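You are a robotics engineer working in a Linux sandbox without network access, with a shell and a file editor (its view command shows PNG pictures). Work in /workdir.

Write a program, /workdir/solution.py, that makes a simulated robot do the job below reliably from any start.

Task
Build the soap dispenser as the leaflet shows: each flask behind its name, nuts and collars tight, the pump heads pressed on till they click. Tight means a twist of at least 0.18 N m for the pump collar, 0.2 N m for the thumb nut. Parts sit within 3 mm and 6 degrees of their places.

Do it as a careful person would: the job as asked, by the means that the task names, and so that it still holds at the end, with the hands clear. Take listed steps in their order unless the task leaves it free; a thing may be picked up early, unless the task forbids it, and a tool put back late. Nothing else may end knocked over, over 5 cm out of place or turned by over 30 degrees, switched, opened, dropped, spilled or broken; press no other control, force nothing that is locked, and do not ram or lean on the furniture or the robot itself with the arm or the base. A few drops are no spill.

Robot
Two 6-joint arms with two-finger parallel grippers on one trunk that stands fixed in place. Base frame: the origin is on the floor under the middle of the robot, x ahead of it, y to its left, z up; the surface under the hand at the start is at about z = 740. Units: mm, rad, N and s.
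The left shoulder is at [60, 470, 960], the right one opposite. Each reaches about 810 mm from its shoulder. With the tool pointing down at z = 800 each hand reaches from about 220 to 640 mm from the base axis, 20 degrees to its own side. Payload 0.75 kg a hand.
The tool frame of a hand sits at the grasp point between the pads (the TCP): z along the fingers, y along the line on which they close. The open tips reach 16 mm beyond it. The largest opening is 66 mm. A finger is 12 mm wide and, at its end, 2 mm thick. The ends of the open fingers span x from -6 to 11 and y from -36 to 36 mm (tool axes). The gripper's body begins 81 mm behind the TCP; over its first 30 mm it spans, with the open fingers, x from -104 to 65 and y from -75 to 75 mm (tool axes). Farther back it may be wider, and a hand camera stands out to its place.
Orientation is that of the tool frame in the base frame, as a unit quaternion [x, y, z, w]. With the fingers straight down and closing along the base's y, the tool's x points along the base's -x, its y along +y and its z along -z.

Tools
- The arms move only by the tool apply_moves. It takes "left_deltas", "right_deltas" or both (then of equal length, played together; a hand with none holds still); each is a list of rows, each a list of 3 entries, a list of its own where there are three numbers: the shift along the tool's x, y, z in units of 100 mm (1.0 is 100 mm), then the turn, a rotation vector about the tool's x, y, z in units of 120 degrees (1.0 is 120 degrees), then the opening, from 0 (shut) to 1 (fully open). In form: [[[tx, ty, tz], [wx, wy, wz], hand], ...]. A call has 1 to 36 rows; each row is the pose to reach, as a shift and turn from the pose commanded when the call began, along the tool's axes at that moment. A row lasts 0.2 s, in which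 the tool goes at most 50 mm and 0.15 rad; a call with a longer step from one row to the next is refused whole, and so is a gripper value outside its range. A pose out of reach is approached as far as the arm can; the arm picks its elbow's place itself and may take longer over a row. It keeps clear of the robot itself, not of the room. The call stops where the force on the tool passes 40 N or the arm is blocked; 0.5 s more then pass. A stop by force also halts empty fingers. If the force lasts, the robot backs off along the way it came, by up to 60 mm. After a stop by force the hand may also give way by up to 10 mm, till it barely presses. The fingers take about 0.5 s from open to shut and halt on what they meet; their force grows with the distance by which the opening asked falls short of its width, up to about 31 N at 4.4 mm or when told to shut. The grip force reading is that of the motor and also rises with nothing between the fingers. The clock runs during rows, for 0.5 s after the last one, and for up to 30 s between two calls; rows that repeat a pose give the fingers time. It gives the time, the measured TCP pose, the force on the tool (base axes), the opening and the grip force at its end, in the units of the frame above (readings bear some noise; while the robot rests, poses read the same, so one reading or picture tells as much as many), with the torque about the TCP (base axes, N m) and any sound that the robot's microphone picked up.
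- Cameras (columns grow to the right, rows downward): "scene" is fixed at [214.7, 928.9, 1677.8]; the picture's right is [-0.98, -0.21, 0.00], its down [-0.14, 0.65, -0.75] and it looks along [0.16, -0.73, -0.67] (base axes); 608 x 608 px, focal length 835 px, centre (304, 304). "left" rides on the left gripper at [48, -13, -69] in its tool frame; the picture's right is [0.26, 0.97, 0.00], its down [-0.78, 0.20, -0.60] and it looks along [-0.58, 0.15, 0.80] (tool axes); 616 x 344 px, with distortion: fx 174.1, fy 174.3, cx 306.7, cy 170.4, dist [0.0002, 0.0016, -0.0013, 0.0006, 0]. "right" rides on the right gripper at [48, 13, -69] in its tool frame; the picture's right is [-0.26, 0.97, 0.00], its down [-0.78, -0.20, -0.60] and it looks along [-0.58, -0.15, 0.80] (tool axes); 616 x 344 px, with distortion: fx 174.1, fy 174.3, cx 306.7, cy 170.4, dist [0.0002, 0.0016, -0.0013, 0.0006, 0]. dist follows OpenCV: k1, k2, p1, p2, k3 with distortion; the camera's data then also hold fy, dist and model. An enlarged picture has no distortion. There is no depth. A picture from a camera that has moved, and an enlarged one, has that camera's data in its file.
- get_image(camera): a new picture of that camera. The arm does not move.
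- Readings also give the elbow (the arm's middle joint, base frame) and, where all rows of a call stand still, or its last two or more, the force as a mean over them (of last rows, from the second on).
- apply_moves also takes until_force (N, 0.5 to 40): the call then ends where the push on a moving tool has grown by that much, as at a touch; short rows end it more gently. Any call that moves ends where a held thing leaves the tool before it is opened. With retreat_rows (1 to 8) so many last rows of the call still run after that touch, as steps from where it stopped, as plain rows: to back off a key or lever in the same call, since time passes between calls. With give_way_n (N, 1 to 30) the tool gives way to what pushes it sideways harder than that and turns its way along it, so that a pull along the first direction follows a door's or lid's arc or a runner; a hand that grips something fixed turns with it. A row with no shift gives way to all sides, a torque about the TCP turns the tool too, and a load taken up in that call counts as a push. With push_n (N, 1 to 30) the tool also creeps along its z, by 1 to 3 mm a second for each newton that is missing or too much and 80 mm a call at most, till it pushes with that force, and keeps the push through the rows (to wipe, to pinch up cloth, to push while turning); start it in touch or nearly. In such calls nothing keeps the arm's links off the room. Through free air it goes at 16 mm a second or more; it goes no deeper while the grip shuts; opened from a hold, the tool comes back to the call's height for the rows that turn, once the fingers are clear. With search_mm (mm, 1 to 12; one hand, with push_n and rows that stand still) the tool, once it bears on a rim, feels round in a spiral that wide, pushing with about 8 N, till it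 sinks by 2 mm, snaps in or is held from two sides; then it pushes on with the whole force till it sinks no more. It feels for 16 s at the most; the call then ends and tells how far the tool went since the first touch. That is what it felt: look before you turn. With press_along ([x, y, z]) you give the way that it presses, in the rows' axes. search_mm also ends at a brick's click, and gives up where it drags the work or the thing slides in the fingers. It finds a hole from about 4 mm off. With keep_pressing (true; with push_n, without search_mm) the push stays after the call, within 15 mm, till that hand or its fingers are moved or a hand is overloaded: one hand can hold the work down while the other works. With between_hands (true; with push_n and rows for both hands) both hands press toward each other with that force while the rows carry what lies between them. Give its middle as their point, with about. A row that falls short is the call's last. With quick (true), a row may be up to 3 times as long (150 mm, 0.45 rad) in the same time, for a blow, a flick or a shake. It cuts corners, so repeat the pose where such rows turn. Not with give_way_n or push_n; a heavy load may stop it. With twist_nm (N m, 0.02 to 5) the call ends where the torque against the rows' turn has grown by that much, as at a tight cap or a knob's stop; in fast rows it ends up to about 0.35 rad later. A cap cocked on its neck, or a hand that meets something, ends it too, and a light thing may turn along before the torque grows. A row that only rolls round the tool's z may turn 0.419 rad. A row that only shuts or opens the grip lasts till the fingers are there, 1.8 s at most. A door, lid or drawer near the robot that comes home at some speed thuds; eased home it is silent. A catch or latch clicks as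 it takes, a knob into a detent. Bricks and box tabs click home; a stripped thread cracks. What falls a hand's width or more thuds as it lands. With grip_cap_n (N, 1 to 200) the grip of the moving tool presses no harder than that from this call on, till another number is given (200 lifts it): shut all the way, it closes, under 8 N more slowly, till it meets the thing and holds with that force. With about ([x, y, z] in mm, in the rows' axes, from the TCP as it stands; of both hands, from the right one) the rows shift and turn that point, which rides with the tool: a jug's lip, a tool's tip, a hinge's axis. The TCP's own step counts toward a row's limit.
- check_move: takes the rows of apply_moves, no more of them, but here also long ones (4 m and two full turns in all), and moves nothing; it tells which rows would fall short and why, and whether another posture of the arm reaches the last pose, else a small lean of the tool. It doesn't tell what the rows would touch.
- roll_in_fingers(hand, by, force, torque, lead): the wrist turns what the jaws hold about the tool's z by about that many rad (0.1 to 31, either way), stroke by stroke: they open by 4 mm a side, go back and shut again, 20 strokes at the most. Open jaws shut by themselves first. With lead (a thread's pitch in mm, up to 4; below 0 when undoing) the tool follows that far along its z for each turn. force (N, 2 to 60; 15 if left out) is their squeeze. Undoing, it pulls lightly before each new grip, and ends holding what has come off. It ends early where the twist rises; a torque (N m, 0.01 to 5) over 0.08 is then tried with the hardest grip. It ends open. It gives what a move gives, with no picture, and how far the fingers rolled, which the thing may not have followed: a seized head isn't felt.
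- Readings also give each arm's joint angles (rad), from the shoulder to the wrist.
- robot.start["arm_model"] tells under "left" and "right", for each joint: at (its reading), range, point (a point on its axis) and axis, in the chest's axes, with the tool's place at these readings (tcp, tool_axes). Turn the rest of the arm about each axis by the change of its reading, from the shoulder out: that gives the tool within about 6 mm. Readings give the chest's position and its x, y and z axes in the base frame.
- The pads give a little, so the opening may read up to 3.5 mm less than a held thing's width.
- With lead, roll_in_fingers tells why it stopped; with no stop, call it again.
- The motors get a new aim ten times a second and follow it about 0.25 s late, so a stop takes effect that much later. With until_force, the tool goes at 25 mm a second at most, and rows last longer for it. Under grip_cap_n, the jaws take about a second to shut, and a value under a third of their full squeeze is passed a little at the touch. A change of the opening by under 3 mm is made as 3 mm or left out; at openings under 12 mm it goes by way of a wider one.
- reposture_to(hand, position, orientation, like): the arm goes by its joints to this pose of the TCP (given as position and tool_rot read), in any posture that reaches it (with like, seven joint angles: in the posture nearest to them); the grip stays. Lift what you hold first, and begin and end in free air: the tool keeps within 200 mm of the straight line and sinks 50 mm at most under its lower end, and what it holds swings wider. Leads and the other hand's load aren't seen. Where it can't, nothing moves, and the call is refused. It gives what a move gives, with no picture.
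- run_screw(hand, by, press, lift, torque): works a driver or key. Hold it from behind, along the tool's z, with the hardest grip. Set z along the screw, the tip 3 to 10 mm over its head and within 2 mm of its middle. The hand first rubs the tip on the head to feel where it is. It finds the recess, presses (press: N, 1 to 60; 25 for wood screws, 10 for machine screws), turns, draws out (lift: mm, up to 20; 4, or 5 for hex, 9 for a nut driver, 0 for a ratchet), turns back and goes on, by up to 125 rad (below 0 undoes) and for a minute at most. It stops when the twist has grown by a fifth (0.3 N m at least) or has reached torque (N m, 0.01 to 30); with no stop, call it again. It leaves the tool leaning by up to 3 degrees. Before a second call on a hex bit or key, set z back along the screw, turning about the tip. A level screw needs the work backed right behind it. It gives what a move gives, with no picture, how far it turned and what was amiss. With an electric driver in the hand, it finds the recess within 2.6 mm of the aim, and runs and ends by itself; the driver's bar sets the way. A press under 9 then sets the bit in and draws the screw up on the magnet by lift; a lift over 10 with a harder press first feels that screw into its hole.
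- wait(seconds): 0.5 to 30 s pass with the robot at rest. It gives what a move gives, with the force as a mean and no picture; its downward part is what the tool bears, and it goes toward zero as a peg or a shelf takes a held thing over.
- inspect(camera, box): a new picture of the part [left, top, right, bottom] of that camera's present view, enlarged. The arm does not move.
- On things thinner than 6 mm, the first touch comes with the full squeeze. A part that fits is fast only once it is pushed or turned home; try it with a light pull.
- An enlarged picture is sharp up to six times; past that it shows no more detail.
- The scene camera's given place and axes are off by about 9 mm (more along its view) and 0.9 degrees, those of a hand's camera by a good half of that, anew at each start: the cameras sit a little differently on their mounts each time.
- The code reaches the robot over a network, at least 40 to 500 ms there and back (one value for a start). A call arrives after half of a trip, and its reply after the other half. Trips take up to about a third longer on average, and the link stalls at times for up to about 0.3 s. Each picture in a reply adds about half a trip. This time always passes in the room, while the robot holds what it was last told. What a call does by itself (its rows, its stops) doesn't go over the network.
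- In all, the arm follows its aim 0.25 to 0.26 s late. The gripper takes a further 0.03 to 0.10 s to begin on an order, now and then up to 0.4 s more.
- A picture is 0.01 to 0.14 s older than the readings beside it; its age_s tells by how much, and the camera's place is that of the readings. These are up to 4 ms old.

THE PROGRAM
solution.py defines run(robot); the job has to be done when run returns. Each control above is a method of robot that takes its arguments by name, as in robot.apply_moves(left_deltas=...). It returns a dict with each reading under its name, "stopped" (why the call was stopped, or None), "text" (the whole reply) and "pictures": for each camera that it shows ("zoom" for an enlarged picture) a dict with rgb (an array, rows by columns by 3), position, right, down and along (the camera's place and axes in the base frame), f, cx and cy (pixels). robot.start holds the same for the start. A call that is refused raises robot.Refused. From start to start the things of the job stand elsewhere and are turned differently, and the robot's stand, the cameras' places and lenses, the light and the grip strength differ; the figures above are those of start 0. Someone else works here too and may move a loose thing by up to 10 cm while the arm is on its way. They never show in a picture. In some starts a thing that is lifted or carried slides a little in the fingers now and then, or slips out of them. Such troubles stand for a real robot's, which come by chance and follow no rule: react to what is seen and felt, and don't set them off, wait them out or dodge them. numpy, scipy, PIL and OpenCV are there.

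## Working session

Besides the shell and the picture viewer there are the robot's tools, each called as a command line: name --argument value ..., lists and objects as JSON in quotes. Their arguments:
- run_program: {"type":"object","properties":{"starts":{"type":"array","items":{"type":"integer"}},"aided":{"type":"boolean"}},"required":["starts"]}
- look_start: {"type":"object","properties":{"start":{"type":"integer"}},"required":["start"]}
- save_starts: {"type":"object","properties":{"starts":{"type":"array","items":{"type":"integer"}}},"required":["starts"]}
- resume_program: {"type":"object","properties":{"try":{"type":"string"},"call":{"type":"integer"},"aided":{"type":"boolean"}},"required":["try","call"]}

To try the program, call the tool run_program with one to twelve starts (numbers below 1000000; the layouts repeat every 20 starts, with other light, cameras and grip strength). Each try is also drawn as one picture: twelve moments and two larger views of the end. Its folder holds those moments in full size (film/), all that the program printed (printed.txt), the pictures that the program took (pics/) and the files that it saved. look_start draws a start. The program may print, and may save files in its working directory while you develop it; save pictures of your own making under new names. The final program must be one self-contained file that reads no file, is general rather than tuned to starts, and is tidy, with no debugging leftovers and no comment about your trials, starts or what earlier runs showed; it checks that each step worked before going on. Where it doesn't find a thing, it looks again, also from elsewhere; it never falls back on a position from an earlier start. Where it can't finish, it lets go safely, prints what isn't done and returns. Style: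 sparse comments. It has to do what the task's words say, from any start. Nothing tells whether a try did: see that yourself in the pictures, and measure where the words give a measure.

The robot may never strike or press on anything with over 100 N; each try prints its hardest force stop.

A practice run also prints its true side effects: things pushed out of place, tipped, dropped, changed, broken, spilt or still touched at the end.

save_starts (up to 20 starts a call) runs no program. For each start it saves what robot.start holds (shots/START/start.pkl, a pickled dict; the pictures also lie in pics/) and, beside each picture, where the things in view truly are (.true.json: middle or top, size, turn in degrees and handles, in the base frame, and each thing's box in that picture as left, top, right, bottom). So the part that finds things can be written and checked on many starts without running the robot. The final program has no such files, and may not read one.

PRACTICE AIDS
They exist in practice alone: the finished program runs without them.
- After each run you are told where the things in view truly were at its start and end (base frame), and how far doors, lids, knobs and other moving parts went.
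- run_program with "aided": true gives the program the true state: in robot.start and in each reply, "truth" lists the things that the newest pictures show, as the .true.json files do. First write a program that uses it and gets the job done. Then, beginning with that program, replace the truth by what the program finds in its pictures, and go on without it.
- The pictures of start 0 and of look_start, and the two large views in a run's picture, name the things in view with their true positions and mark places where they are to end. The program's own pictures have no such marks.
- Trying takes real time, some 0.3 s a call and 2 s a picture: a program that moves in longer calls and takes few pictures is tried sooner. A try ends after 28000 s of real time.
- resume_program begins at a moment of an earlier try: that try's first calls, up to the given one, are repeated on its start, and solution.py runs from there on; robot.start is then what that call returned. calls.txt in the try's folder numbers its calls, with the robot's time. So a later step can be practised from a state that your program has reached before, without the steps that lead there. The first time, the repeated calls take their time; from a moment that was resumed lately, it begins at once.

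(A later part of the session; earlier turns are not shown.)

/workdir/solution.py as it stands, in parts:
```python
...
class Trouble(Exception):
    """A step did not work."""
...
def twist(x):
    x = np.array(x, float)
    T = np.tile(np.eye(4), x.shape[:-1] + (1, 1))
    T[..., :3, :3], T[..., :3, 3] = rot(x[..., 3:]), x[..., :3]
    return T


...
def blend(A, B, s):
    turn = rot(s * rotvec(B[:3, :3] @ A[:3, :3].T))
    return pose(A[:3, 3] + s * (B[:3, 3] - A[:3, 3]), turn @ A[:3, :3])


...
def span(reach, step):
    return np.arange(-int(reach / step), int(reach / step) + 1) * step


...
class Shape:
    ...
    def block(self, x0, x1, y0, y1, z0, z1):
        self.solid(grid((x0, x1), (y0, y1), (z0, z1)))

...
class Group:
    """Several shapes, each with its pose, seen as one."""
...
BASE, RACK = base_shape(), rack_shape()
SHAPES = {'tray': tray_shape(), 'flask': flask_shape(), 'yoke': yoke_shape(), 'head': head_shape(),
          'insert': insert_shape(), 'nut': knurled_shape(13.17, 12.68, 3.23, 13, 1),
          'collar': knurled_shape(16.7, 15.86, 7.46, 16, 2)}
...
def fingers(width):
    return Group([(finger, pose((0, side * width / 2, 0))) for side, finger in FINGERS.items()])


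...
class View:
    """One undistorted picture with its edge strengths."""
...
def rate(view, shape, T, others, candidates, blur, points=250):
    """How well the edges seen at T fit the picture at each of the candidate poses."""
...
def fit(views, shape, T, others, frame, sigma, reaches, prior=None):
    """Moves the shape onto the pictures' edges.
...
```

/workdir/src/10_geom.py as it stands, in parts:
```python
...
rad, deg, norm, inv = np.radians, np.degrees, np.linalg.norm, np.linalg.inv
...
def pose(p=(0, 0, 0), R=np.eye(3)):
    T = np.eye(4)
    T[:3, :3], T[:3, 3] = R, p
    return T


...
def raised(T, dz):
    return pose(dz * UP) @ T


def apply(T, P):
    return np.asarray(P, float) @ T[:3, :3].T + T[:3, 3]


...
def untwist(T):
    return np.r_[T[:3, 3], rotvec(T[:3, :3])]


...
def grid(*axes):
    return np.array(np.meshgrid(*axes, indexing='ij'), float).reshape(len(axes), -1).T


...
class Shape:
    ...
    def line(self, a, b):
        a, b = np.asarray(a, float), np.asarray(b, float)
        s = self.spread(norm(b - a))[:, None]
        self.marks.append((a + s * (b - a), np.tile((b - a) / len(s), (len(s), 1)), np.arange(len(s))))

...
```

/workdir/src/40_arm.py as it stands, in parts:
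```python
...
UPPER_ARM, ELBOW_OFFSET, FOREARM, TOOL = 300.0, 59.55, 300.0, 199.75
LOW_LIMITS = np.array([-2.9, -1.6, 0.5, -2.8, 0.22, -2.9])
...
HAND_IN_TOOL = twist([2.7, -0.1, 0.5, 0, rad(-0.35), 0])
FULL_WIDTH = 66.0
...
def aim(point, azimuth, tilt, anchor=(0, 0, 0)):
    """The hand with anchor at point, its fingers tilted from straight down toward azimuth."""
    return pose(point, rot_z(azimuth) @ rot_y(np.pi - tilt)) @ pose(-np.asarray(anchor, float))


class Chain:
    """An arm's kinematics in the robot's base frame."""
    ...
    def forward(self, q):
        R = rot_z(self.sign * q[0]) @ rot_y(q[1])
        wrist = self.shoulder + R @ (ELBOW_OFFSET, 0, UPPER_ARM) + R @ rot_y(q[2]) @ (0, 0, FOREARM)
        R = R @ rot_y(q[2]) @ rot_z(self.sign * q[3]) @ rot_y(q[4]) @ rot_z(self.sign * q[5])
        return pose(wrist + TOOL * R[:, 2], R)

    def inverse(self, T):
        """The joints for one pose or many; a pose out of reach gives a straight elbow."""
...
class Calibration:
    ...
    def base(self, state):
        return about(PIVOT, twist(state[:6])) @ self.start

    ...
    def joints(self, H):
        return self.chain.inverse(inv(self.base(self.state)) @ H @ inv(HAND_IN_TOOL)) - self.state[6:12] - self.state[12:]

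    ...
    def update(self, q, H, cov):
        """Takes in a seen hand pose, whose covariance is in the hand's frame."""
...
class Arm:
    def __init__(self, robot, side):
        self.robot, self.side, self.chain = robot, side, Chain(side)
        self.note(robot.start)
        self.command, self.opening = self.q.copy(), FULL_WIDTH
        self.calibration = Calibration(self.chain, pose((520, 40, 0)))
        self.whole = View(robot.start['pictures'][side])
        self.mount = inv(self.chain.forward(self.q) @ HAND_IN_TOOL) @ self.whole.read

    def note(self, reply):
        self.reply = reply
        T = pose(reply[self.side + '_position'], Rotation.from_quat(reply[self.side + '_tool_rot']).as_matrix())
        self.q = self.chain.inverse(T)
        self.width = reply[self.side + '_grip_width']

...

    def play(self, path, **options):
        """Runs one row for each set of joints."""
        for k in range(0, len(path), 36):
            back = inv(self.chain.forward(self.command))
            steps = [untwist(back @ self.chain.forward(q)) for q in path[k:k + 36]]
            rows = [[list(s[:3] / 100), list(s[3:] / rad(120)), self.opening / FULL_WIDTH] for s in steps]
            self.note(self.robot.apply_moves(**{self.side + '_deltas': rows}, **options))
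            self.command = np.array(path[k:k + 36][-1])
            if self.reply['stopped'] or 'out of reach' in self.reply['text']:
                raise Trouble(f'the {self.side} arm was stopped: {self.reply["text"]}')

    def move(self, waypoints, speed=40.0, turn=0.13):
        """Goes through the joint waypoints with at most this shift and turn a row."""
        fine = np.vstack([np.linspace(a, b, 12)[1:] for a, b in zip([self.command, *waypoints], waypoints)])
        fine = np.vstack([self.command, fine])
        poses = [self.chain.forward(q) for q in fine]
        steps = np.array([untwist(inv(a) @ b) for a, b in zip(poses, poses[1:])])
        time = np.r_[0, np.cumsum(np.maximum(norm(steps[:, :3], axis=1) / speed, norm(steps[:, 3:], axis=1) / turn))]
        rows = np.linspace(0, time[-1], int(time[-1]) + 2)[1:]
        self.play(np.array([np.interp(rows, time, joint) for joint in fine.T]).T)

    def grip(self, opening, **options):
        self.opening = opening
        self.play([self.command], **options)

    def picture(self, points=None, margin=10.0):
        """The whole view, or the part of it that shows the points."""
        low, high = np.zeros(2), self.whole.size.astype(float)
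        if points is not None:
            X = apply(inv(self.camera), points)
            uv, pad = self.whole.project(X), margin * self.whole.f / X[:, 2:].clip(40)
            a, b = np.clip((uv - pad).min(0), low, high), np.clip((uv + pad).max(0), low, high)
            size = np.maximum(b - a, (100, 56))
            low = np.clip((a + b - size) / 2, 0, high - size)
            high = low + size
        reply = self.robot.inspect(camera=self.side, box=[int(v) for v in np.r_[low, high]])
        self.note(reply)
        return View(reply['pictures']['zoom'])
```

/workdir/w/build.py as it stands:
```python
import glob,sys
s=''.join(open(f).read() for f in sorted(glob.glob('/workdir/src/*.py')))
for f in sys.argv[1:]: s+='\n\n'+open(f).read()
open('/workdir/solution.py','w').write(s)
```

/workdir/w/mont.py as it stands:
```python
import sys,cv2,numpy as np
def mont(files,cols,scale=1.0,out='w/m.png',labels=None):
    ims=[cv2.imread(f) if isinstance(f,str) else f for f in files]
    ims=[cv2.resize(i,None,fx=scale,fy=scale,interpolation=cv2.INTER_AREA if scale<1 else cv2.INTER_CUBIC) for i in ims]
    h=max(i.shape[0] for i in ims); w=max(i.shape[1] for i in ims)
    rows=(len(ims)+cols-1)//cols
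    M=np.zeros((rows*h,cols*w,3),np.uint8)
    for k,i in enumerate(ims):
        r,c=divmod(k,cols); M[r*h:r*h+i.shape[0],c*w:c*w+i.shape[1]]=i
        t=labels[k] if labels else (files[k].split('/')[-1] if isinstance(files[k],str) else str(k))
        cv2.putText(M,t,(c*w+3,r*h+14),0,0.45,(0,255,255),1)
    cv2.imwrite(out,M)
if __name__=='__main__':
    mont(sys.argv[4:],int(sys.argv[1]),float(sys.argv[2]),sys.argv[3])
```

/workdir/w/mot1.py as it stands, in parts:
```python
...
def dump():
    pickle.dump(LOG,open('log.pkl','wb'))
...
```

```bash
cd /workdir && cat > w/t3.py <<'E'
exec(open('w/lib.py').read())
L=pickle.load(open(sys.argv[1]+'/log.pkl','rb'));c=Chain('right')
f=lambda a,p='%5.2f':' '.join(p%x for x in a)
tick=2*np.pi/4096
print(L[20][3]['right_position'],L[20][3]['right_tool_rot'],L[20][3]['right_joint angles'])
q0=np.delete(L[0][3]['right_joint angles'],2)
for tag,cmd,q,r in L[:2]+L[15:54]+L[-10:]:
    qr=np.delete(r['right_joint angles'],2)
    print('%-5s'%tag,f(qr/tick,'%7.1f'),'| lag/tick',f((qr-cmd)/tick,'%5.1f'),'| pose-fk',f(np.array(r['right_position'])-c.forward(qr)[:3,3],'%4.1f'),f(np.array(r['right_position'])-c.forward(np.round(qr/tick)*tick)[:3,3],'%4.1f'))
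E
python3 w/t3.py runs/007_start2
```

```text
[521.4, 9.1, 956.1] [-0.36, 0.872, 0.124, 0.308] [0.812, 0.717, 0.0, 0.97, -0.035, 0.777, 0.045]
start   529.3   460.9   641.5   -21.5   508.5    29.3 | lag/tick   0.1  -2.7  10.3  -5.7   6.2   4.8 | pose-fk  0.3 -0.6  0.1 -0.2 -0.5 -0.2
zero1   529.3   460.9   640.8   -22.8   506.5    29.3 | lag/tick   0.1  -2.7   9.7  -7.0   4.2   4.8 | pose-fk  0.4 -0.3 -0.3  0.2  0.1 -0.0
tiny    529.3   460.9   640.8   -22.8   506.5    29.3 | lag/tick   0.1  -2.7   9.6  -7.0   4.3   4.7 | pose-fk  0.4 -0.3 -0.3  0.2  0.1 -0.0
z.3     529.3   464.2   634.9   -22.8   506.5    29.3 | lag/tick   0.1   0.4   3.2  -7.0   4.9   4.7 | pose-fk  0.1 -0.3  0.1 -0.1  0.0  0.1
z.3     529.3   464.2   633.6   -22.8   507.2    29.3 | lag/tick   0.1   0.3   1.5  -7.0   6.1   4.7 | pose-fk  0.2 -0.3 -0.5 -0.1  0.0 -0.5
z.3     529.3   464.2   633.6   -22.8   507.2    29.3 | lag/tick   0.1   0.2   1.0  -7.0   6.7   4.7 | pose-fk  0.2 -0.3 -0.5 -0.1  0.0 -0.5
z.3     529.3   467.4   632.3   -22.8   506.5    29.3 | lag/tick   0.1   3.4  -0.8  -7.0   6.6   4.7 | pose-fk  0.1 -0.3 -0.6 -0.1  0.0 -1.1
z.3     529.3   467.4   632.3   -22.8   506.5    29.3 | lag/tick   0.1   3.3  -1.3  -7.0   7.2   4.6 | pose-fk  0.1 -0.3 -0.6 -0.1  0.0 -1.1
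z.3     529.3   467.4   632.3   -22.8   506.5    29.3 | lag/tick   0.1   3.2  -1.7  -7.0   7.8   4.6 | pose-fk  0.1 -0.3 -0.6 -0.1  0.0 -1.1
z.3     529.3   467.4   632.3   -22.8   506.5    29.3 | lag/tick   0.1   3.1  -2.2  -6.9   8.3   4.6 | pose-fk  0.1 -0.3 -0.6 -0.1  0.0 -1.1
z.3     529.3   468.7   631.7   -22.8   505.2    29.3 | lag/tick   0.1   4.3  -3.3  -6.9   7.6   4.6 | pose-fk  0.3 -0.1 -0.1  0.0  0.2  0.3
z.3     529.3   468.7   631.7   -22.8   505.2    29.3 | lag/tick   0.1   4.1  -3.8  -6.9   8.2   4.6 | pose-fk  0.5 -0.4 -0.0  0.2 -0.1  0.4
z.3     529.3   468.7   631.7   -22.8   505.2    29.3 | lag/tick   0.1   4.0  -4.2  -6.9   8.7   4.5 | pose-fk  0.4 -0.4 -0.0  0.1 -0.1  0.4
z.3h    529.3   468.7   631.7   -22.8   505.2    29.3 | lag/tick   0.1   3.9  -4.7  -6.9   9.3   4.5 | pose-fk  0.4 -0.4 -0.0  0.1 -0.1  0.4
z.3h    529.3   468.7   631.7   -22.8   505.2    29.3 | lag/tick   0.1   3.8  -5.2  -6.9   9.9   4.5 | pose-fk  0.4 -0.4 -0.0  0.1 -0.1  0.4
z.3h    529.3   468.7   631.7   -22.8   502.6    29.3 | lag/tick   0.1   3.7  -5.6  -6.8   7.8   4.5 | pose-fk  0.3 -0.6 -0.2  0.1 -0.2  0.3
z.3h    529.3   468.7   631.7   -22.8   502.6    29.3 | lag/tick   0.1   3.6  -6.1  -6.8   8.4   4.5 | pose-fk  0.3 -0.6 -0.2  0.1 -0.2  0.3
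z.3h    529.3   468.7   631.7   -22.8   502.6    29.3 | lag/tick   0.1   3.5  -6.5  -6.8   9.0   4.4 | pose-fk  0.3 -0.6 -0.2  0.1 -0.2  0.3
z.3h    529.3   468.7   631.7   -22.8   500.7    29.3 | lag/tick   0.1   3.4  -7.0  -6.8   7.6   4.4 | pose-fk  0.4 -0.3  0.1  0.2  0.1  0.7
z.3h    529.3   468.7   631.7   -22.8   500.7    29.3 | lag/tick   0.1   3.3  -7.5  -6.8   8.2   4.4 | pose-fk  0.4 -0.3  0.1  0.2  0.1  0.7
z.3h    529.3   468.7   631.7   -22.8   500.7    29.3 | lag/tick   0.1   3.2  -7.9  -6.8   8.7   4.4 | pose-fk  0.4 -0.3 -0.0  0.2  0.1  0.6
z.3h    529.3   468.7   631.7   -22.8   499.4    29.3 | lag/tick   0.1   3.1  -8.4  -6.8   8.0   4.4 | pose-fk  0.5 -0.3  0.0  0.2 -0.0  0.5
z.3h    529.3   468.7   631.7   -22.8   499.4    29.3 | lag/tick   0.1   2.9  -8.8  -6.7   8.5   4.3 | pose-fk  0.5 -0.3  0.0  0.2 -0.0  0.5
z1h     529.3   468.7   633.6   -22.8   497.4    29.3 | lag/tick   0.1   2.6  -8.4  -6.7   8.5   4.3 | pose-fk  0.6 -0.1 -0.2  0.3  0.2  0.3
z1h     529.3   468.7   633.6   -22.8   494.8    29.3 | lag/tick   0.1   2.2  -9.8  -6.6   7.7   4.2 | pose-fk  0.4 -0.2 -0.4  0.3  0.2  0.2
z1h     529.3   468.7   636.9   -22.8   492.8    29.3 | lag/tick   0.1   1.8  -8.1  -6.6   7.7   4.1 | pose-fk  0.5 -0.4 -0.6  0.3 -0.1 -0.2
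z1h     529.3   468.7   636.9   -22.8   491.5    29.3 | lag/tick   0.1   1.4  -9.5  -6.5   8.2   4.1 | pose-fk  0.4 -0.6 -0.8  0.2 -0.2 -0.3
z1h     529.3   470.0   641.5   -22.8   488.3    29.3 | lag/tick   0.1   2.3  -6.4  -6.5   6.8   4.0 | pose-fk  0.3 -0.5  0.2 -0.1 -0.4 -0.2
z1h     529.3   470.0   641.5   -22.8   488.3    29.3 | lag/tick   0.1   1.8  -7.8  -6.4   8.7   3.9 | pose-fk  0.3 -0.5  0.2 -0.1 -0.4 -0.2
z1h     529.3   472.0   642.8   -24.1   485.7    29.3 | lag/tick   0.1   3.4  -7.9  -7.7   7.9   3.9 | pose-fk -0.0 -0.2  0.0 -0.1  0.1  0.3
z1h     529.3   472.0   644.1   -24.1   483.7    29.3 | lag/tick   0.1   2.9  -8.0  -7.6   7.8   3.8 | pose-fk  0.3  0.0  0.2  0.1  0.3  0.2
z1h     529.3   472.0   644.1   -24.1   483.7    29.3 | lag/tick   0.1   2.5  -9.4  -7.6   9.6   3.7 | pose-fk  0.3  0.0  0.2  0.1  0.3  0.2
z1h     529.3   472.0   644.1   -24.1   481.1    29.3 | lag/tick   0.1   2.0 -10.8  -7.5   8.8   3.7 | pose-fk  0.0 -0.2 -0.0 -0.2 -0.0 -0.1
z3      529.3   474.6   645.4   -24.1   477.8    29.3 | lag/tick   0.1   3.2 -13.6  -7.4  11.0   3.4 | pose-fk  0.2 -0.3  0.5 -0.0 -0.1  0.7
z3      529.3   476.5   647.3   -24.1   473.3    29.3 | lag/tick   0.1   3.7 -15.6  -7.2  11.9   3.2 | pose-fk  0.3 -0.4  0.0 -0.1 -0.3  0.3
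z3      529.3   476.5   656.5   -24.1   464.2    29.3 | lag/tick   0.1   2.2 -10.3  -7.1   8.1   3.0 | pose-fk  0.4 -0.4 -0.1  0.0 -0.3  0.0
z3      529.3   477.8   657.8   -24.1   459.6    29.3 | lag/tick   0.1   1.9 -12.7  -6.9   8.9   2.8 | pose-fk  0.5 -0.6 -0.3  0.4 -0.2  0.1
z3      529.3   480.4   661.0   -24.8   455.0    29.3 | lag/tick   0.1   2.9 -13.1  -7.4   9.6   2.6 | pose-fk  0.6 -0.4 -0.0  0.2 -0.1 -0.5
z3      529.3   481.1   668.8   -24.8   448.5    30.6 | lag/tick   0.1   1.9  -8.8  -7.2   8.3   3.7 | pose-fk  0.6 -0.2  0.1  0.4  0.2  0.2
z3      529.3   482.4   672.1   -24.8   442.6    30.6 | lag/tick   0.1   1.4  -9.0  -7.0   7.6   3.4 | pose-fk  0.5 -0.3  0.5  0.3 -0.0  0.1
z3      529.3   485.0   673.4   -24.8   438.1    30.6 | lag/tick   0.1   2.2 -11.0  -6.8   8.2   3.2 | pose-fk  0.4 -0.5  0.4  0.0 -0.4  0.1
ramp    529.3   487.0   674.7   -24.8   447.2    63.9 | lag/tick   0.1   6.6  -5.2  -7.1  10.5  -3.1 | pose-fk  0.4 -0.3  0.2  0.2 -0.0  0.3
ramp    529.3   487.0   672.1   -24.8   453.7    63.9 | lag/tick   0.1   8.9  -3.2  -7.3  10.0  -2.8 | pose-fk  0.3 -0.4 -0.3 -0.0 -0.1 -0.3
ramp    529.3   487.0   668.8   -24.8   460.9    63.9 | lag/tick   0.1  11.1  -1.6  -7.5  10.2  -2.5 | pose-fk  0.7 -0.1  0.6  0.4  0.3  0.8
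ramp    529.3   487.0   664.3   -24.1   467.4    63.9 | lag/tick   0.1  13.2  -1.2  -7.1   9.6  -2.2 | pose-fk  0.5 -0.1  0.6  0.2  0.0  0.4
ramp    529.3   485.7   655.2   -24.1   475.9    63.9 | lag/tick   0.1  13.8  -5.1  -7.3  10.9  -1.9 | pose-fk  0.4 -0.2 -0.6  0.2 -0.0 -0.3
ramp    529.3   487.0   654.5   -24.1   472.0    63.9 | lag/tick   0.1  13.2 -11.0  -7.1  14.2  -2.2 | pose-fk  0.2 -0.7  0.2  0.1 -0.3  0.6
ramp    529.3   487.0   656.5   -24.8   464.2    63.9 | lag/tick   0.1  11.1 -14.0  -7.5  13.4  -2.5 | pose-fk  0.2 -0.4  0.1 -0.2 -0.3 -0.2
ramp    529.3   487.0   663.6   -24.8   457.6    64.5 | lag/tick   0.1   8.9 -11.7  -7.3  13.9  -2.1 | pose-fk  0.6 -0.0  0.5  0.5  0.4  0.9
ramp    529.3   487.0   665.6   -24.8   450.5    64.5 | lag/tick   0.1   6.6 -14.3  -7.1  13.7  -2.4 | pose-fk  0.4 -0.5 -0.4  0.1 -0.2 -0.2
ramp    529.3   487.0   672.1   -24.8   442.6    64.5 | lag/tick   0.1   4.1 -12.3  -6.8  12.8  -2.7 | pose-fk  0.3 -0.4 -0.7  0.1 -0.0 -0.7
```

```bash
cd /workdir && cat > w/e1.py <<'E'
import pickle
def run(robot):
    A=Arm(robot,'right');L=Arm(robot,'left');C=A.calibration;LOG=[]
    L.move([L.calibration.joints(aim((-200,400,1050),0,0))])
    rng=np.random.default_rng(0)
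    def rec(tag): LOG.append((tag,A.command.copy(),A.q.copy(),{k:v for k,v in A.reply.items() if k not in('pictures','text')}))
    for k,(p,az,t) in enumerate([((0,-30,960),45,40),((-130,-240,900),20,25)]):
        q0=C.joints(aim(p,rad(az),rad(t)));A.move([q0]);rec((k,'s'))
        for mode in (0,1):
            x=np.zeros(6)
            for i in range(60):
                x=.85*x+rng.normal(size=6)*rad([.3,.5,.7,.7,.5,.7])
                if mode==0: A.play([q0+x])
                else: A.play(list(np.linspace(A.command,q0+x,4)[1:])+[q0+x])
                rec((k,mode))
    pickle.dump(LOG,open('log.pkl','wb'))
E
python3 w/build.py w/e1.py; cat > w/t3.py <<'E'
exec(open('w/lib.py').read())
import matplotlib;matplotlib.use('Agg');import matplotlib.pyplot as plt
L=pickle.load(open(sys.argv[1]+'/log.pkl','rb'));c=Chain('right')
fig,ax=plt.subplots(4,6,figsize=(19,11))
for k in (0,1):
  for mode in (0,1):
    E=[e for e in L if e[0]==(k,mode)];cmd=deg([e[1] for e in E]);q=deg([np.delete(e[3]['right_joint angles'],2) for e in E])
    for j in range(6):
        a=ax[2*k+mode,j];a.plot(cmd[1:,j]-q[:-1,j],np.diff(q[:,j]),'.');a.grid();a.set_title(f'{k} {mode} j{j+1}')
plt.tight_layout();plt.savefig('w/m.png',dpi=85)
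E
python3 -c "import matplotlib"
```

```text
Traceback (most recent call last):
  File "<string>", line 1, in <module>
    import matplotlib
ModuleNotFoundError: No module named 'matplotlib'
```

run_program --starts '[5]'

```text
start 5: the program ran to its end; ended at 326 s after 243 calls; force stops 0; side effects: none; picture: runs/009_start5/film.png
truly, at the start (base frame, mm): shampoo flask middle [526.0, 183.0, 809.0], turned -100.0 degrees; pump insert middle [590.0, -213.0, 821.0], turned -95.0 degrees; body wash flask middle [620.0, 226.0, 809.0], turned -94.0 degrees; pump insert middle [585.0, -268.0, 821.0], turned -95.0 degrees; lotion flask middle [549.0, 282.0, 809.0], turned -118.0 degrees; pump insert middle [581.0, -323.0, 821.0], turned -95.0 degrees; locking yoke middle [366.0, -5.0, 766.0], turned -95.0 degrees; drip tray middle [425.0, 231.0, 761.0], turned -95.0 degrees; pump collar middle [506.0, -197.0, 760.0], turned -95.0 degrees; pump head middle [425.0, -190.0, 763.0], turned -95.0 degrees; pump collar middle [501.0, -259.0, 760.0], turned -95.0 degrees; pump head middle [420.0, -253.0, 763.0], turned -95.0 degrees; pump collar middle [496.0, -322.0, 760.0], turned -95.0 degrees; pump head middle [415.0, -316.0, 763.0], turned -95.0 degrees; thumb nut middle [369.0, -195.0, 758.0], turned 92.0 degrees; thumb nut middle [355.0, -271.0, 758.0], turned -99.0 degrees
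truly, at the end (base frame, mm): shampoo flask middle [526.0, 183.0, 809.0], turned -100.0 degrees; pump insert middle [590.0, -213.0, 821.0], turned -95.0 degrees; body wash flask middle [620.0, 226.0, 809.0], turned -94.0 degrees; pump insert middle [585.0, -268.0, 821.0], turned -95.0 degrees; lotion flask middle [549.0, 282.0, 809.0], turned -118.0 degrees; pump insert middle [581.0, -323.0, 821.0], turned -95.0 degrees; locking yoke middle [366.0, -5.0, 766.0], turned -95.0 degrees; drip tray middle [425.0, 231.0, 761.0], turned -95.0 degrees; pump collar middle [506.0, -197.0, 760.0], turned -95.0 degrees; pump head middle [425.0, -190.0, 763.0], turned -95.0 degrees; pump collar middle [501.0, -259.0, 760.0], turned -95.0 degrees; pump head middle [420.0, -253.0, 763.0], turned -95.0 degrees; pump collar middle [496.0, -322.0, 760.0], turned -95.0 degrees; pump head middle [415.0, -316.0, 763.0], turned -95.0 degrees; thumb nut middle [369.0, -195.0, 758.0], turned 92.0 degrees; thumb nut middle [355.0, -271.0, 758.0], turned -99.0 degrees
```

```bash
cd /workdir && cat >> w/lib.py <<'E'
def plot(series,title='',size=(300,240),lines=False,lim=None):
    W,H=size;im=np.full((H,W,3),255,np.uint8);X=np.concatenate([s[0] for s in series]);Y=np.concatenate([s[1] for s in series])
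    x0,x1,y0,y1=lim or (X.min(),X.max()+1e-9,Y.min(),Y.max()+1e-9)
    px=lambda x,y:(int(8+(x-x0)/(x1-x0)*(W-16)),int(H-16-(y-y0)/(y1-y0)*(H-34)))
    cv2.line(im,px(x0,0),px(x1,0),(200,200,200));cv2.line(im,px(0,y0),px(0,y1),(200,200,200))
    for (x,y),c in zip(series,[(200,0,0),(0,0,220),(0,150,0),(150,0,150),(0,150,200),(0,0,0)]*3):
        P=[px(a,b) for a,b in zip(x,y)]
        for p in P: cv2.circle(im,p,2,c,-1)
        if lines: cv2.polylines(im,[np.array(P)],False,c)
    cv2.putText(im,f'{title} y {y0:.2f}..{y1:.2f}',(20,12),0,.42,(0,0,0));cv2.putText(im,f'x {x0:.2f}..{x1:.2f}',(20,H-3),0,.42,(0,0,0));cv2.rectangle(im,(0,0),(W-1,H-1),(0,0,0));return im
E
cat > w/t3.py <<'E'
exec(open('w/lib.py').read())
L=pickle.load(open(sys.argv[1]+'/log.pkl','rb'));c=Chain('right');ims=[]
for k in (0,1):
    for j in range(6):
        S=[]
        for mode in (0,1):
            E=[e for e in L if e[0]==(k,mode)];cmd=deg([e[1] for e in E]);q=deg([np.delete(e[3]['right_joint angles'],2) for e in E])
            S.append((cmd[1:,j]-q[:-1,j],np.diff(q[:,j])))
        ims.append(plot(S,f'j{j+1}',lim=(-2,2,-1.5,1.5)))
mont(ims,6,1,'w/m.png',['']*12)
E
python3 w/t3.py runs/009_start5
```

```text
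(no output)
```

View /workdir/w/m.png

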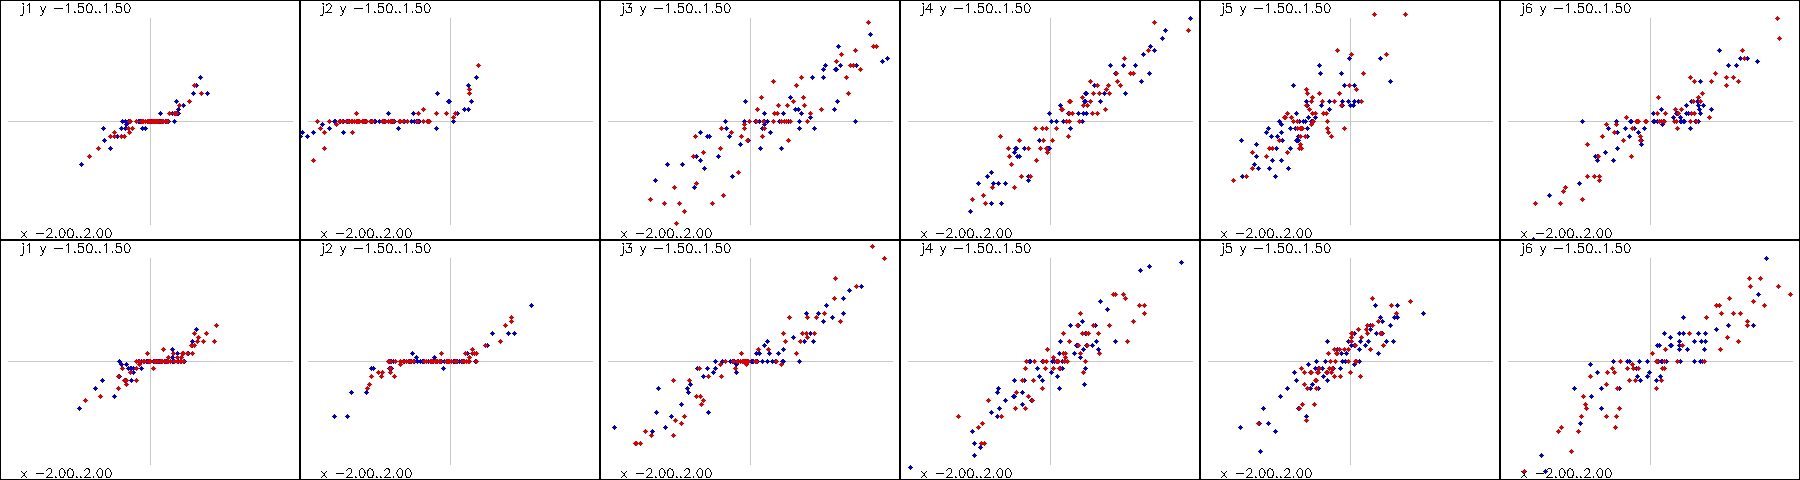

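```bash
cd /workdir && cat > w/t3.py <<'E'
exec(open('w/lib.py').read())
L=pickle.load(open(sys.argv[1]+'/log.pkl','rb'));c=Chain('right');ims=[]
for k in (0,1):
    E=[e for e in L if e[0][0]==k];cmd=deg([e[1] for e in E]);q=deg([np.delete(e[3]['right_joint angles'],2) for e in E])
    lag=q-cmd;dc=np.diff(cmd,axis=0);dq=np.diff(q,axis=0)
    R=[]
    for j in (2,3,4,5):
        m=abs(dq[1:,j])>.05;A=np.c_[np.ones(len(dq)-1),np.sign(dq[1:,j])];y=lag[2:,j]
        r0=y-A@np.linalg.lstsq(A[m],y[m],rcond=None)[0];R.append(r0)
        A=np.c_[A,dc[1:],lag[1:-1],lag[2:,:2]];co=np.linalg.lstsq(A[m],y[m],rcond=None)[0]
        print(k,j+1,'%.2f %.2f'%(r0[m].std(),(y-A@co)[m].std()),co)
    print(np.corrcoef(R))
    e=np.array([untwist(inv(c.forward(rad(a)))@c.forward(rad(b))) for a,b in zip(cmd,q)]);e[:,3:]=deg(e[:,3:]);print(e.mean(0),e.std(0))
    M=np.array([e[3]['right_wrist_torque'] for e in E]);ax=np.array([c.forward(rad(b))[:3,2] for b in q]);t6=(M*ax).sum(1)
    ims.append(plot([(lag[:,5],t6)],'tau6 vs lag'))
    for j in (3,4): ims.append(plot([(np.arange(len(lag)),lag[:,j])],f'lag{j+1}',(600,240),lines=True))
mont(ims,3,1,'w/m.png',['']*12)
E
python3 w/t3.py runs/009_start5
```

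```text
0 3 0.37 0.26 [-0.04  0.07  0.25 -0.37 -0.3  -0.06  0.01 -0.03 -0.25  0.49  0.47  0.22  0.06  0.26  0.13 -0.56]
0 4 0.21 0.17 [-0.25  0.07 -0.13 -0.05 -0.01 -0.2  -0.04  0.01  0.01  0.1   0.06  0.27  0.11 -0.07 -0.29 -0.1 ]
0 5 0.28 0.19 [ 0.34  0.15 -0.2   0.45 -0.07  0.05 -0.32  0.    0.24 -0.5  -0.08 -0.15  0.24 -0.1  -0.06  0.57]
0 6 0.25 0.19 [-0.05 -0.04  0.17 -0.06 -0.05  0.03  0.08 -0.27 -0.25  0.   -0.01 -0.19 -0.12  0.15  0.33 -0.04]
[[ 1.   -0.05 -0.64  0.23]
 [-0.05  1.    0.03 -0.59]
 [-0.64  0.03  1.   -0.04]
 [ 0.23 -0.59 -0.04  1.  ]]
[ 7.42 -0.62  7.54  0.19  1.3  -0.32] [4.73 2.24 5.09 0.18 0.62 0.32]
1 3 0.25 0.18 [ 0.05 -0.04 -0.18 -0.18 -0.3   0.    0.1   0.04  0.02  0.21  0.36  0.16 -0.14  0.04 -0.24 -0.3 ]
1 4 0.26 0.22 [-0.15  0.05 -0.17  0.06 -0.01 -0.14 -0.03  0.01  0.41 -0.1  -0.03  0.14  0.07  0.07 -0.51  0.14]
1 5 0.22 0.16 [ 0.09  0.16  0.07 -0.09 -0.02 -0.02 -0.42 -0.01  0.09  0.02 -0.07 -0.03  0.42 -0.05  0.01  0.01]
1 6 0.31 0.21 [-0.06  0.06  0.61 -0.09  0.06 -0.07 -0.07 -0.36 -0.6   0.09 -0.13 -0.22 -0.06  0.22  1.01 -0.21]
[[ 1.   -0.19 -0.46  0.05]
 [-0.19  1.    0.14 -0.65]
 [-0.46  0.14  1.   -0.18]
 [ 0.05 -0.65 -0.18  1.  ]]
[ 1.09 -1.42  1.59  0.29  0.32 -0.19] [2.96 1.89 2.68 0.26 0.5  0.41]
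```

View /workdir/w/m.png

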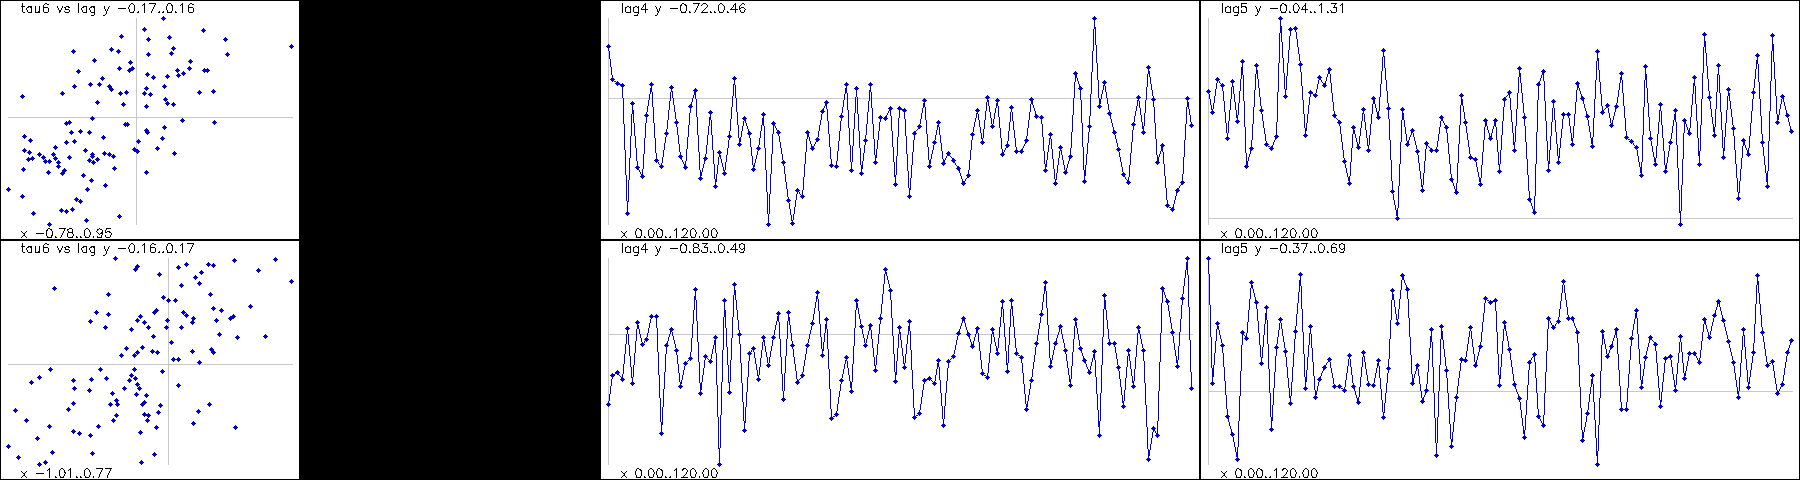

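```bash
cd /workdir && cat > w/e1.py <<'E'
import pickle
np.set_printoptions(precision=1,suppress=True,linewidth=200)
def run(robot):
    A=Arm(robot,'right');L=Arm(robot,'left');C=A.calibration;LOG=[];out=open('out.txt','w')
    L.move([L.calibration.joints(aim((-200,400,1050),0,0))])
    rng=np.random.default_rng(0)
    for p,az,t in [((0,-30,940),45,40),((-130,-240,900),20,25)]:
        for mode in (0,1,2):
            for rep in range(3):
                H=aim(np.array(p)+rng.normal(size=3)*10,rad(az+rng.normal()*10),rad(t),(2,0,16))
                up=lambda dz,d=(0,0,0):C.joints(pose(d)@raised(H,dz));q=up(0)
                r=H[:2,3]+[460,510];r/=norm(r);M=np.array([[r[0],r[1],0],[-r[1],r[0],0],[0,0,1]])
                err=lambda:M@(apply(A.hand,(2,0,16))-apply(H,(2,0,16)))
                A.move([up(80,rng.normal(size=3)*20),up(70),up(28)],20);s='';lags=[]
                def shift(d,n=1):
                    T=A.chain.forward(A.command);A.play([A.chain.inverse(pose(M.T@d*k/n)@T) for k in range(1,n+1)])
                for i in range(12):
                    e=err();s+=str(e)
                    if e[2]<3: break
                    d=np.r_[-e[:2]*(.7,.8),-np.clip(.35*e[2],1.5,7)]
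                    lag=(M@(A.chain.forward(A.command)-A.chain.forward(A.q))[:3,3])[1]
                    if mode>0 and abs(e[1])>.45:
                        want=-np.sign(e[1])*(1.3 if mode==1 else .7)
                        if (want-lag)*e[1]<0: d[1]+=want-lag
                    shift(d,2)
                shift(np.array([0,0,-5.]),2)
                print(mode,s.replace('][','|').replace('  ',' '),'>',err(),'%.1f'%lag,file=out,flush=True)
E
python3 w/build.py w/e1.py
```

```text
(no output)
```

run_program --starts '[5]'

```text
start 5: the program ran to its end; ended at 210 s after 147 calls; force stops 0; side effects: none; picture: runs/010_start5/film.png
truly, at the start (base frame, mm): shampoo flask middle [526.0, 183.0, 809.0], turned -100.0 degrees; pump insert middle [590.0, -213.0, 821.0], turned -95.0 degrees; body wash flask middle [620.0, 226.0, 809.0], turned -94.0 degrees; pump insert middle [585.0, -268.0, 821.0], turned -95.0 degrees; lotion flask middle [549.0, 282.0, 809.0], turned -118.0 degrees; pump insert middle [581.0, -323.0, 821.0], turned -95.0 degrees; locking yoke middle [366.0, -5.0, 766.0], turned -95.0 degrees; drip tray middle [425.0, 231.0, 761.0], turned -95.0 degrees; pump collar middle [506.0, -197.0, 760.0], turned -95.0 degrees; pump head middle [425.0, -190.0, 763.0], turned -95.0 degrees; pump collar middle [501.0, -259.0, 760.0], turned -95.0 degrees; pump head middle [420.0, -253.0, 763.0], turned -95.0 degrees; pump collar middle [496.0, -322.0, 760.0], turned -95.0 degrees; pump head middle [415.0, -316.0, 763.0], turned -95.0 degrees; thumb nut middle [369.0, -195.0, 758.0], turned 92.0 degrees; thumb nut middle [355.0, -271.0, 758.0], turned -99.0 degrees
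truly, at the end (base frame, mm): shampoo flask middle [526.0, 183.0, 809.0], turned -100.0 degrees; pump insert middle [590.0, -213.0, 821.0], turned -95.0 degrees; body wash flask middle [620.0, 226.0, 809.0], turned -94.0 degrees; pump insert middle [585.0, -268.0, 821.0], turned -95.0 degrees; lotion flask middle [549.0, 282.0, 809.0], turned -118.0 degrees; pump insert middle [581.0, -323.0, 821.0], turned -95.0 degrees; locking yoke middle [366.0, -5.0, 766.0], turned -95.0 degrees; drip tray middle [425.0, 231.0, 761.0], turned -95.0 degrees; pump collar middle [506.0, -197.0, 760.0], turned -95.0 degrees; pump head middle [425.0, -190.0, 763.0], turned -95.0 degrees; pump collar middle [501.0, -259.0, 760.0], turned -95.0 degrees; pump head middle [420.0, -253.0, 763.0], turned -95.0 degrees; pump collar middle [496.0, -322.0, 760.0], turned -95.0 degrees; pump head middle [415.0, -316.0, 763.0], turned -95.0 degrees; thumb nut middle [369.0, -195.0, 758.0], turned 92.0 degrees; thumb nut middle [355.0, -271.0, 758.0], turned -99.0 degrees
```

```bash
cd /workdir && cat runs/010_start5/out.txt
```

```text
0 [-0.8 2.4 11.4| 0.1 0.6 12.4| 0.8 0.7 10.4| 0.9 -0.3 7.7|-0.8 -0.  1.4] > [ 0.1 -0.2  0.4] -2.7
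0 [ 0.  1.9 30.7| 0.5 1.4 24.1| 0.2 0.4 16.6|-0.3 -0.4 10.6| 0.4 -0.5 7.9| 0.8 -0.9 5. |-0.1 -1.  1.2] > [-0.1 -1.1 -1.7] -1.5
0 [ 1.2 2.2 15.9| 1.2 0.5 13.1|-0.3 0.5 6.3|-0.6 0.  4.4|-0.4 0.  4.2|-0.3 0.1 4. | 0. -0.9 3.5| 0.2 -0.9 3.1|-0.7 -1.1 0.6] > [-0.4 -1.  -2.3] -1.1
1 [ 1.5 -1.3 29.4| 0.1 -2.1 18. |-0.5 -0.2 11.4|-1.5 -0.1 6.9|-0.9 0.  7.3| 0.3 -0.3 8.1| 0.5 -0.3 6.7|-0.2 -0.1 1.3] > [-0.1 -0.3 -1.3] 3.4
1 [ 2.9 3.8 16.5|-1. -0.4 4.9|-1.1 -0.4 4.9|-0.2 -0.5 5.5|-0.1 -0.9 4.9|-0.9 -0.9 2.5] > [-0.3 -0.8  0.5] 2.1
1 [ 1.4 -1.2 12.6|-0.6 -1.5 7.4|-0.1 -1.5 7.4|-1.3 -0.3 2.8] > [-1.4 -0.1 -0.7] 3.7
2 [-2.3 2.8 10.2|-0.4 0.4 15.5| 1. -0.6 16.6| 1.3 -1.1 11.7| 0.6 -1.2 5.7|-0. -1.4 2.7] > [ 0.4 -1.4 -1. ] 2.7
2 [ 0.1 0.7 32. |-0.6 0.9 22.9|-0.3 0.9 17.4|0.6 0.9 9.2| 0.3 -0.  6. |0.6 0. 5.7|0.3 0. 2.9] > [ 0.1 -0.8 -1.5] -2.8
2 [ 0.5 -3.3 31.1|-0.4 -0.8 23.9| 0.2 -0.6 17.6|-0.  0.8 11.2|0.7 1.1 7.9|-0.3 1.5 3.5|-1.2 0.2 0.2] > [-0.7  0.6 -2. ] -2.9
0 [ 2.2 -0.3 32.8| 1.3 -0.9 26.1| 0.8 0.1 18.2|-1.1 0.3 12.4|-1.5 0.5 9.3|-0.6 0.6 5.4|-0.4 0.7 3.1|0.3 0.4 1.9] > [ 0.2  0.1 -2.8] -1.1
0 [ 2. -0.6 33.6| 0.1 -0.3 25.8| 0.5 -0.3 19. |-0.7 -0.3 12.3|-0.5 -0.4 8.2|0.4 0.1 5.2|0.1 0.5 3.7|0.5 0.5 1.7] > [ 0.3  0.6 -3.2] 0.9
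0 [ 0.8 -0.6 33.2|-0.2 -1.1 25.8| 0.2 -1.1 18.8| 0.3 -0.5 13.4|1. 0.6 8. |0.4 0.4 5.6|-0.5 0.1 3.2|-0.2 0.5 1.4] > [-0.8  0.2 -4.8] 1.7
1 [ 0.3 0.8 33.2| 0.8 -0.3 25.7|-0.4 -0.9 18. |-0.2 -1. 11.9| 1.1 -0.4 8. | 1.1 -0.2 4.3|-0.1 -0.2 3. ] > [ 0.4 -0.3 -0.8] 2.5
1 [ 0.9 -0.5 33.9| 0.1 -1. 25.9| 0.6 -0.6 19.5| 1. -0. 11.9|0.6 0.2 8. |-0.8 0.2 5.6|-0.3 0.3 3. |0.5 0.3 2. ] > [ 1.2  0.6 -2.9] 1.9
1 [ 1.9 -1.7 31.8| 1.3 -1.1 25.9|-0.6 0.5 19.7|-0.4 -0.5 12.9| 0.9 -0.4 6.6|-1.7 -0.1 3.5|-0.6 -0.2 3.3|-0.1 -0.  1.9] > [-0.2  0.2 -2.4] 1.8
2 [-0.  0. 33.6| 0.6 0.7 26.5| 0.  0.4 19.1| 0.7 0.1 12.4| 0.3 -0.  8.9|-0.1 -0.3 5.4|-0.3 -0.2 2.7] > [-0.2 -0.3 -2.1] -0.7
2 [ 1.2 -2.4 33.2|-0.2 -0.8 25.8|-0.1 0. 20.1|-0.3 0.4 12.5|-0.5 0.5 7.5|0.7 1.2 5.5|-0.2 0.9 3.3|0.4 0.3 1.9] > [ 0.5 -0.  -2.7] -2.4
2 [-1.2 1.6 33.4| 1.3 0.5 25.2| 0.2 -0.6 19.3| 1. -1.4 12.3|-0.8 -1.3 8.3| 0.2 -0.7 4.6|1.1 0.3 2.5] > [ 0.3  1.  -1. ] 3.4
```

```bash
cd /workdir
python3 - <<'E'
s=open('/workdir/src/40_arm.py').read()
a=s.index('    def move(self');b=s.index('    def grip(self')
s=s[:a]+'''    def lead(self, q, heading):
        """What to command beyond q against friction and sag, for joints heading one way or the other."""
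        wrist = apply(self.chain.forward(q), (0, 0, -TOOL))
        load = norm((wrist - self.chain.shoulder)[:2]) / 560
        return rad(heading * (0.22, 0.15 + 0.4 * load, 0.25, 0.05, 0.1, 0.35) - np.array([0, load - 0.45, -0.15, 0, 0.4, 0]))

    def rows(self, waypoints, speed=40.0, turn=0.12):
        """Commands that lead through the joint waypoints with at most this shift and turn a row."""
        fine = np.vstack([np.linspace(a, b, 12)[1:] for a, b in zip([self.q, *waypoints], waypoints)])
        fine = np.vstack([self.q, fine])
        poses = [self.chain.forward(q) for q in fine]
        steps = np.array([untwist(inv(a) @ b) for a, b in zip(poses, poses[1:])])
        time = np.r_[0, np.cumsum(np.maximum(norm(steps[:, :3], axis=1) / speed, norm(steps[:, 3:], axis=1) / turn))]
        path = np.array([np.interp(np.linspace(0, time[-1], int(time[-1]) + 2), time, joint) for joint in fine.T]).T
        heading, rows = np.zeros(6), []
        for before, q in zip(path, path[1:]):
            heading = np.clip(heading + (q - before) / rad(0.25), -1, 1)
            rows.append(q + self.lead(q, heading))
        return rows

    def move(self, waypoints, speed=40.0, turn=0.12):
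        self.play(self.rows(waypoints, speed, turn))

    def joints(self, H):
        """The joints for a hand pose, which is drawn toward the shoulder where it is out of reach."""
        shoulder = apply(self.calibration.base(self.calibration.state), self.chain.shoulder)
        back = (shoulder - apply(H, (0, 0, -TOOL))) * (1, 1, 0)
        for step in range(0, 300, 3):
            q = self.calibration.joints(pose(step * back / norm(back)) @ H)
            if q[2] >= LOW_LIMITS[2]:
                break
        return q

'''+s[b:]
a=s.index('    def play(self');b=s.index('    def lead(self')
s=s[:a]+'''    def play(self, path, **options):
        """Runs a row for each set of joints, or several where the step is too long for one."""
        poses = [self.chain.forward(self.command)]
        for q in path:
            last, T = poses[-1], self.chain.forward(q)
            step = untwist(inv(last) @ T)
            n = int(max(norm(step[:3]) / 49, norm(step[3:]) / 0.147)) + 1
            poses += [blend(last, T, (k + 1) / n) for k in range(n)]
        for k in range(0, len(poses) - 1, 36):
            steps = [untwist(inv(poses[k]) @ T) for T in poses[k + 1:k + 37]]
            rows = [[(s[:3] / 100).tolist(), (s[3:] / rad(120)).tolist(), float(self.opening / FULL_WIDTH)] for s in steps]
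            self.note(self.robot.apply_moves(**{self.side + '_deltas': rows}, **options))
            if self.reply['stopped'] or 'out of reach' in self.reply['text']:
                self.command = self.q.copy()
                raise Trouble(f'the {self.side} arm was stopped: {self.reply["text"]}')
        self.command = np.array(path[-1])

'''+s[b:]
s=s.replace('''            size = np.maximum(b - a, (100, 56))
''','''            size = high * np.clip(((b - a) / high).max(), 1 / 6, 1)
''')
s=s.replace('''        self.whole = View(robot.start['pictures'][side])
''','''        self.whole = self.picture()
''').replace('''        low, high = np.zeros(2), self.whole.size.astype(float)
''','''        low, high = np.zeros(2), np.array(self.robot.start['pictures'][self.side]['rgb'].shape[1::-1], float)
''')
open('/workdir/src/40_arm.py','w').write(s)
E
cat > src/50_scene.py <<'E'


# Seeing the board

FINE = (2.5, 1.5, 1.0, 0.6, 0.4)
COARSE = (6, 5, 4, 3, 2) + FINE


class Thing:
    def __init__(self, kind, name=None, T=None):
        self.kind, self.name, self.shape, self.T = kind, name or kind, SHAPES[kind], T
        self.placed = False


def calibrate_mount(arm, view):
    """Finds where the camera sits on the hand from the fingers in its picture."""
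    shape, T = fingers(arm.width), inv(arm.mount)
    candidates = T @ twist(grid(*[span(11, 1.5)] * 3, [0], [0], [0]))
    T = candidates[rate(view, shape, T, [], candidates, 1.5).argmax()]
    return fit([view], shape, T, [], np.eye(4), [5, 5, 5, 0.02, 0.02, 0.02], (4, 3) + FINE)


def viewpoint(arm, spot, azimuth, tilt, distance):
    """The hand pose whose camera sees the spot clear of the fingers."""
    return aim(spot, azimuth, tilt, arm.mount[:3, 3] * (1, 0, 1) + distance * np.array([-0.24, 0, 0.97]))


class Scene:
    def __init__(self):
        self.things = []

    def landmarks(self):
        fixed = [(BASE, np.eye(4)), (RACK, np.eye(4))]
        return Group(fixed + [(thing.shape, thing.T) for thing in self.things if thing.placed])

    def blockers(self, arm, but=()):
        """What may stand between the arm's camera and the things in but."""
        to_camera = inv(arm.camera)
        others = [(fingers(arm.width), inv(arm.mount), 1.0)]
        return others + [(thing.shape, to_camera @ thing.T, 0.3) for thing in self.things
                         if thing.T is not None and thing not in but]

    def take_in(self, arm, seen):
        R, p = arm.mount[:3, :3], arm.mount[:3, 3]
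        to_hand = np.block([[R, np.cross(p, R.T).T], [np.zeros((3, 3)), R]])
        floor = np.diag([0.15] * 3 + [0.001] * 3) ** 2
        arm.calibration.update(arm.q, inv(arm.mount @ seen.T), to_hand @ (2 * seen.cov + floor) @ to_hand.T)

    def locate(self, arm, views):
        """Searches the pictures for the stand, wherever it is."""
        group, T = self.landmarks(), inv(arm.camera)
        others = self.blockers(arm, self.things)
        candidates = T @ twist(grid(span(140, 7), span(160, 7), [0], [0], [0], span(rad(16), rad(4))))
        score = rate(views[0], group, T, others, candidates, 2.5)
        tries = []
        for _ in range(6):
            C = candidates[score.argmax()]
            tries.append(fit(views, group, C, others, np.eye(4), [25, 25, 25, 0.07, 0.07, 0.07], COARSE))
            score[norm(candidates[:, :3, 3] - C[:3, 3], axis=1) < 15] = -1
        return max(tries, key=lambda seen: seen.share)

    def sight(self, arm, views):
        """Fits the stand where it is expected."""
        placed = [thing for thing in self.things if thing.placed]
        return fit(views, self.landmarks(), inv(arm.camera), self.blockers(arm, placed), np.eye(4),
                   [6, 6, 6, 0.02, 0.02, 0.02], (4, 3) + FINE)
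E
cat > w/e2.py <<'E'
import pickle,time
np.set_printoptions(precision=1,suppress=True,linewidth=200)
def run(robot):
    S=Scene();arms=[Arm(robot,'left'),Arm(robot,'right')];LOG=[]
    park=lambda A:A.move([A.chain.inverse(aim((330,-480*A.chain.sign,1050),0,0))])
    def rec(A,V,tag,ok):
        LOG.append(dict(side=A.side,tag=tag,cam=A.camera,mount=A.mount,q=A.q,width=A.width,ok=ok,base=A.calibration.base(A.calibration.state),pics=[dict(rgb=v.rgb,f=v.f,cx=v.centre[0]+.5,cy=v.centre[1]+.5,position=v.read[:3,3],right=v.read[:3,0],down=v.read[:3,1],along=v.read[:3,2]) for v in V]))
    park(arms[1])
    for A in arms:
        s=-A.chain.sign;M0=A.mount
        A.move([A.joints(viewpoint(A,(-40,0,770),-s*rad(25),rad(20),370))])
        V=[A.picture(),A.picture(grid((-160,80),(-200,200),[770]))]
        m=calibrate_mount(A,V[0]);A.mount=inv(m.T);print(A.side,'mount %.2f'%m.share,untwist(inv(M0)@A.mount)*[1,1,1,57,57,57])
        f=S.locate(A,V);S.take_in(A,f);print('locate %.2f'%f.share,f.count);rec(A,V,'locate',f.share)
        for spot,az,t,d in [((-20,0,790),45,35,260),((-20,60*s,790),5,35,260),((-150,0,760),20,8,310),((-170,240*s,760),10,5,300),((-20,245*s,790),10,18,310)]:
            A.move([A.joints(viewpoint(A,spot,-s*rad(az),rad(t),d))])
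            V=[A.picture(),A.picture(np.array(spot)+grid((-90,90),(-120,120),[0]))]
            m=calibrate_mount(A,V[0]);f=S.sight(A,V);e=untwist(f.T@A.camera)*[1,1,1,57,57,57]
            print(' %.2f %d'%(f.share,f.count),e,'m%.2f'%m.share,untwist(m.T@A.mount)*[1,1,1,57,57,57])
            if f.share>.6 and f.count>60: S.take_in(A,f)
            rec(A,V,spot,f.share)
        park(A)
    pickle.dump(LOG,open('log.pkl','wb'))
_p=print
def print(*a): _p(*a,file=open('out.txt','a'))
E
python3 w/build.py w/e2.py
```

```text
(no output)
```

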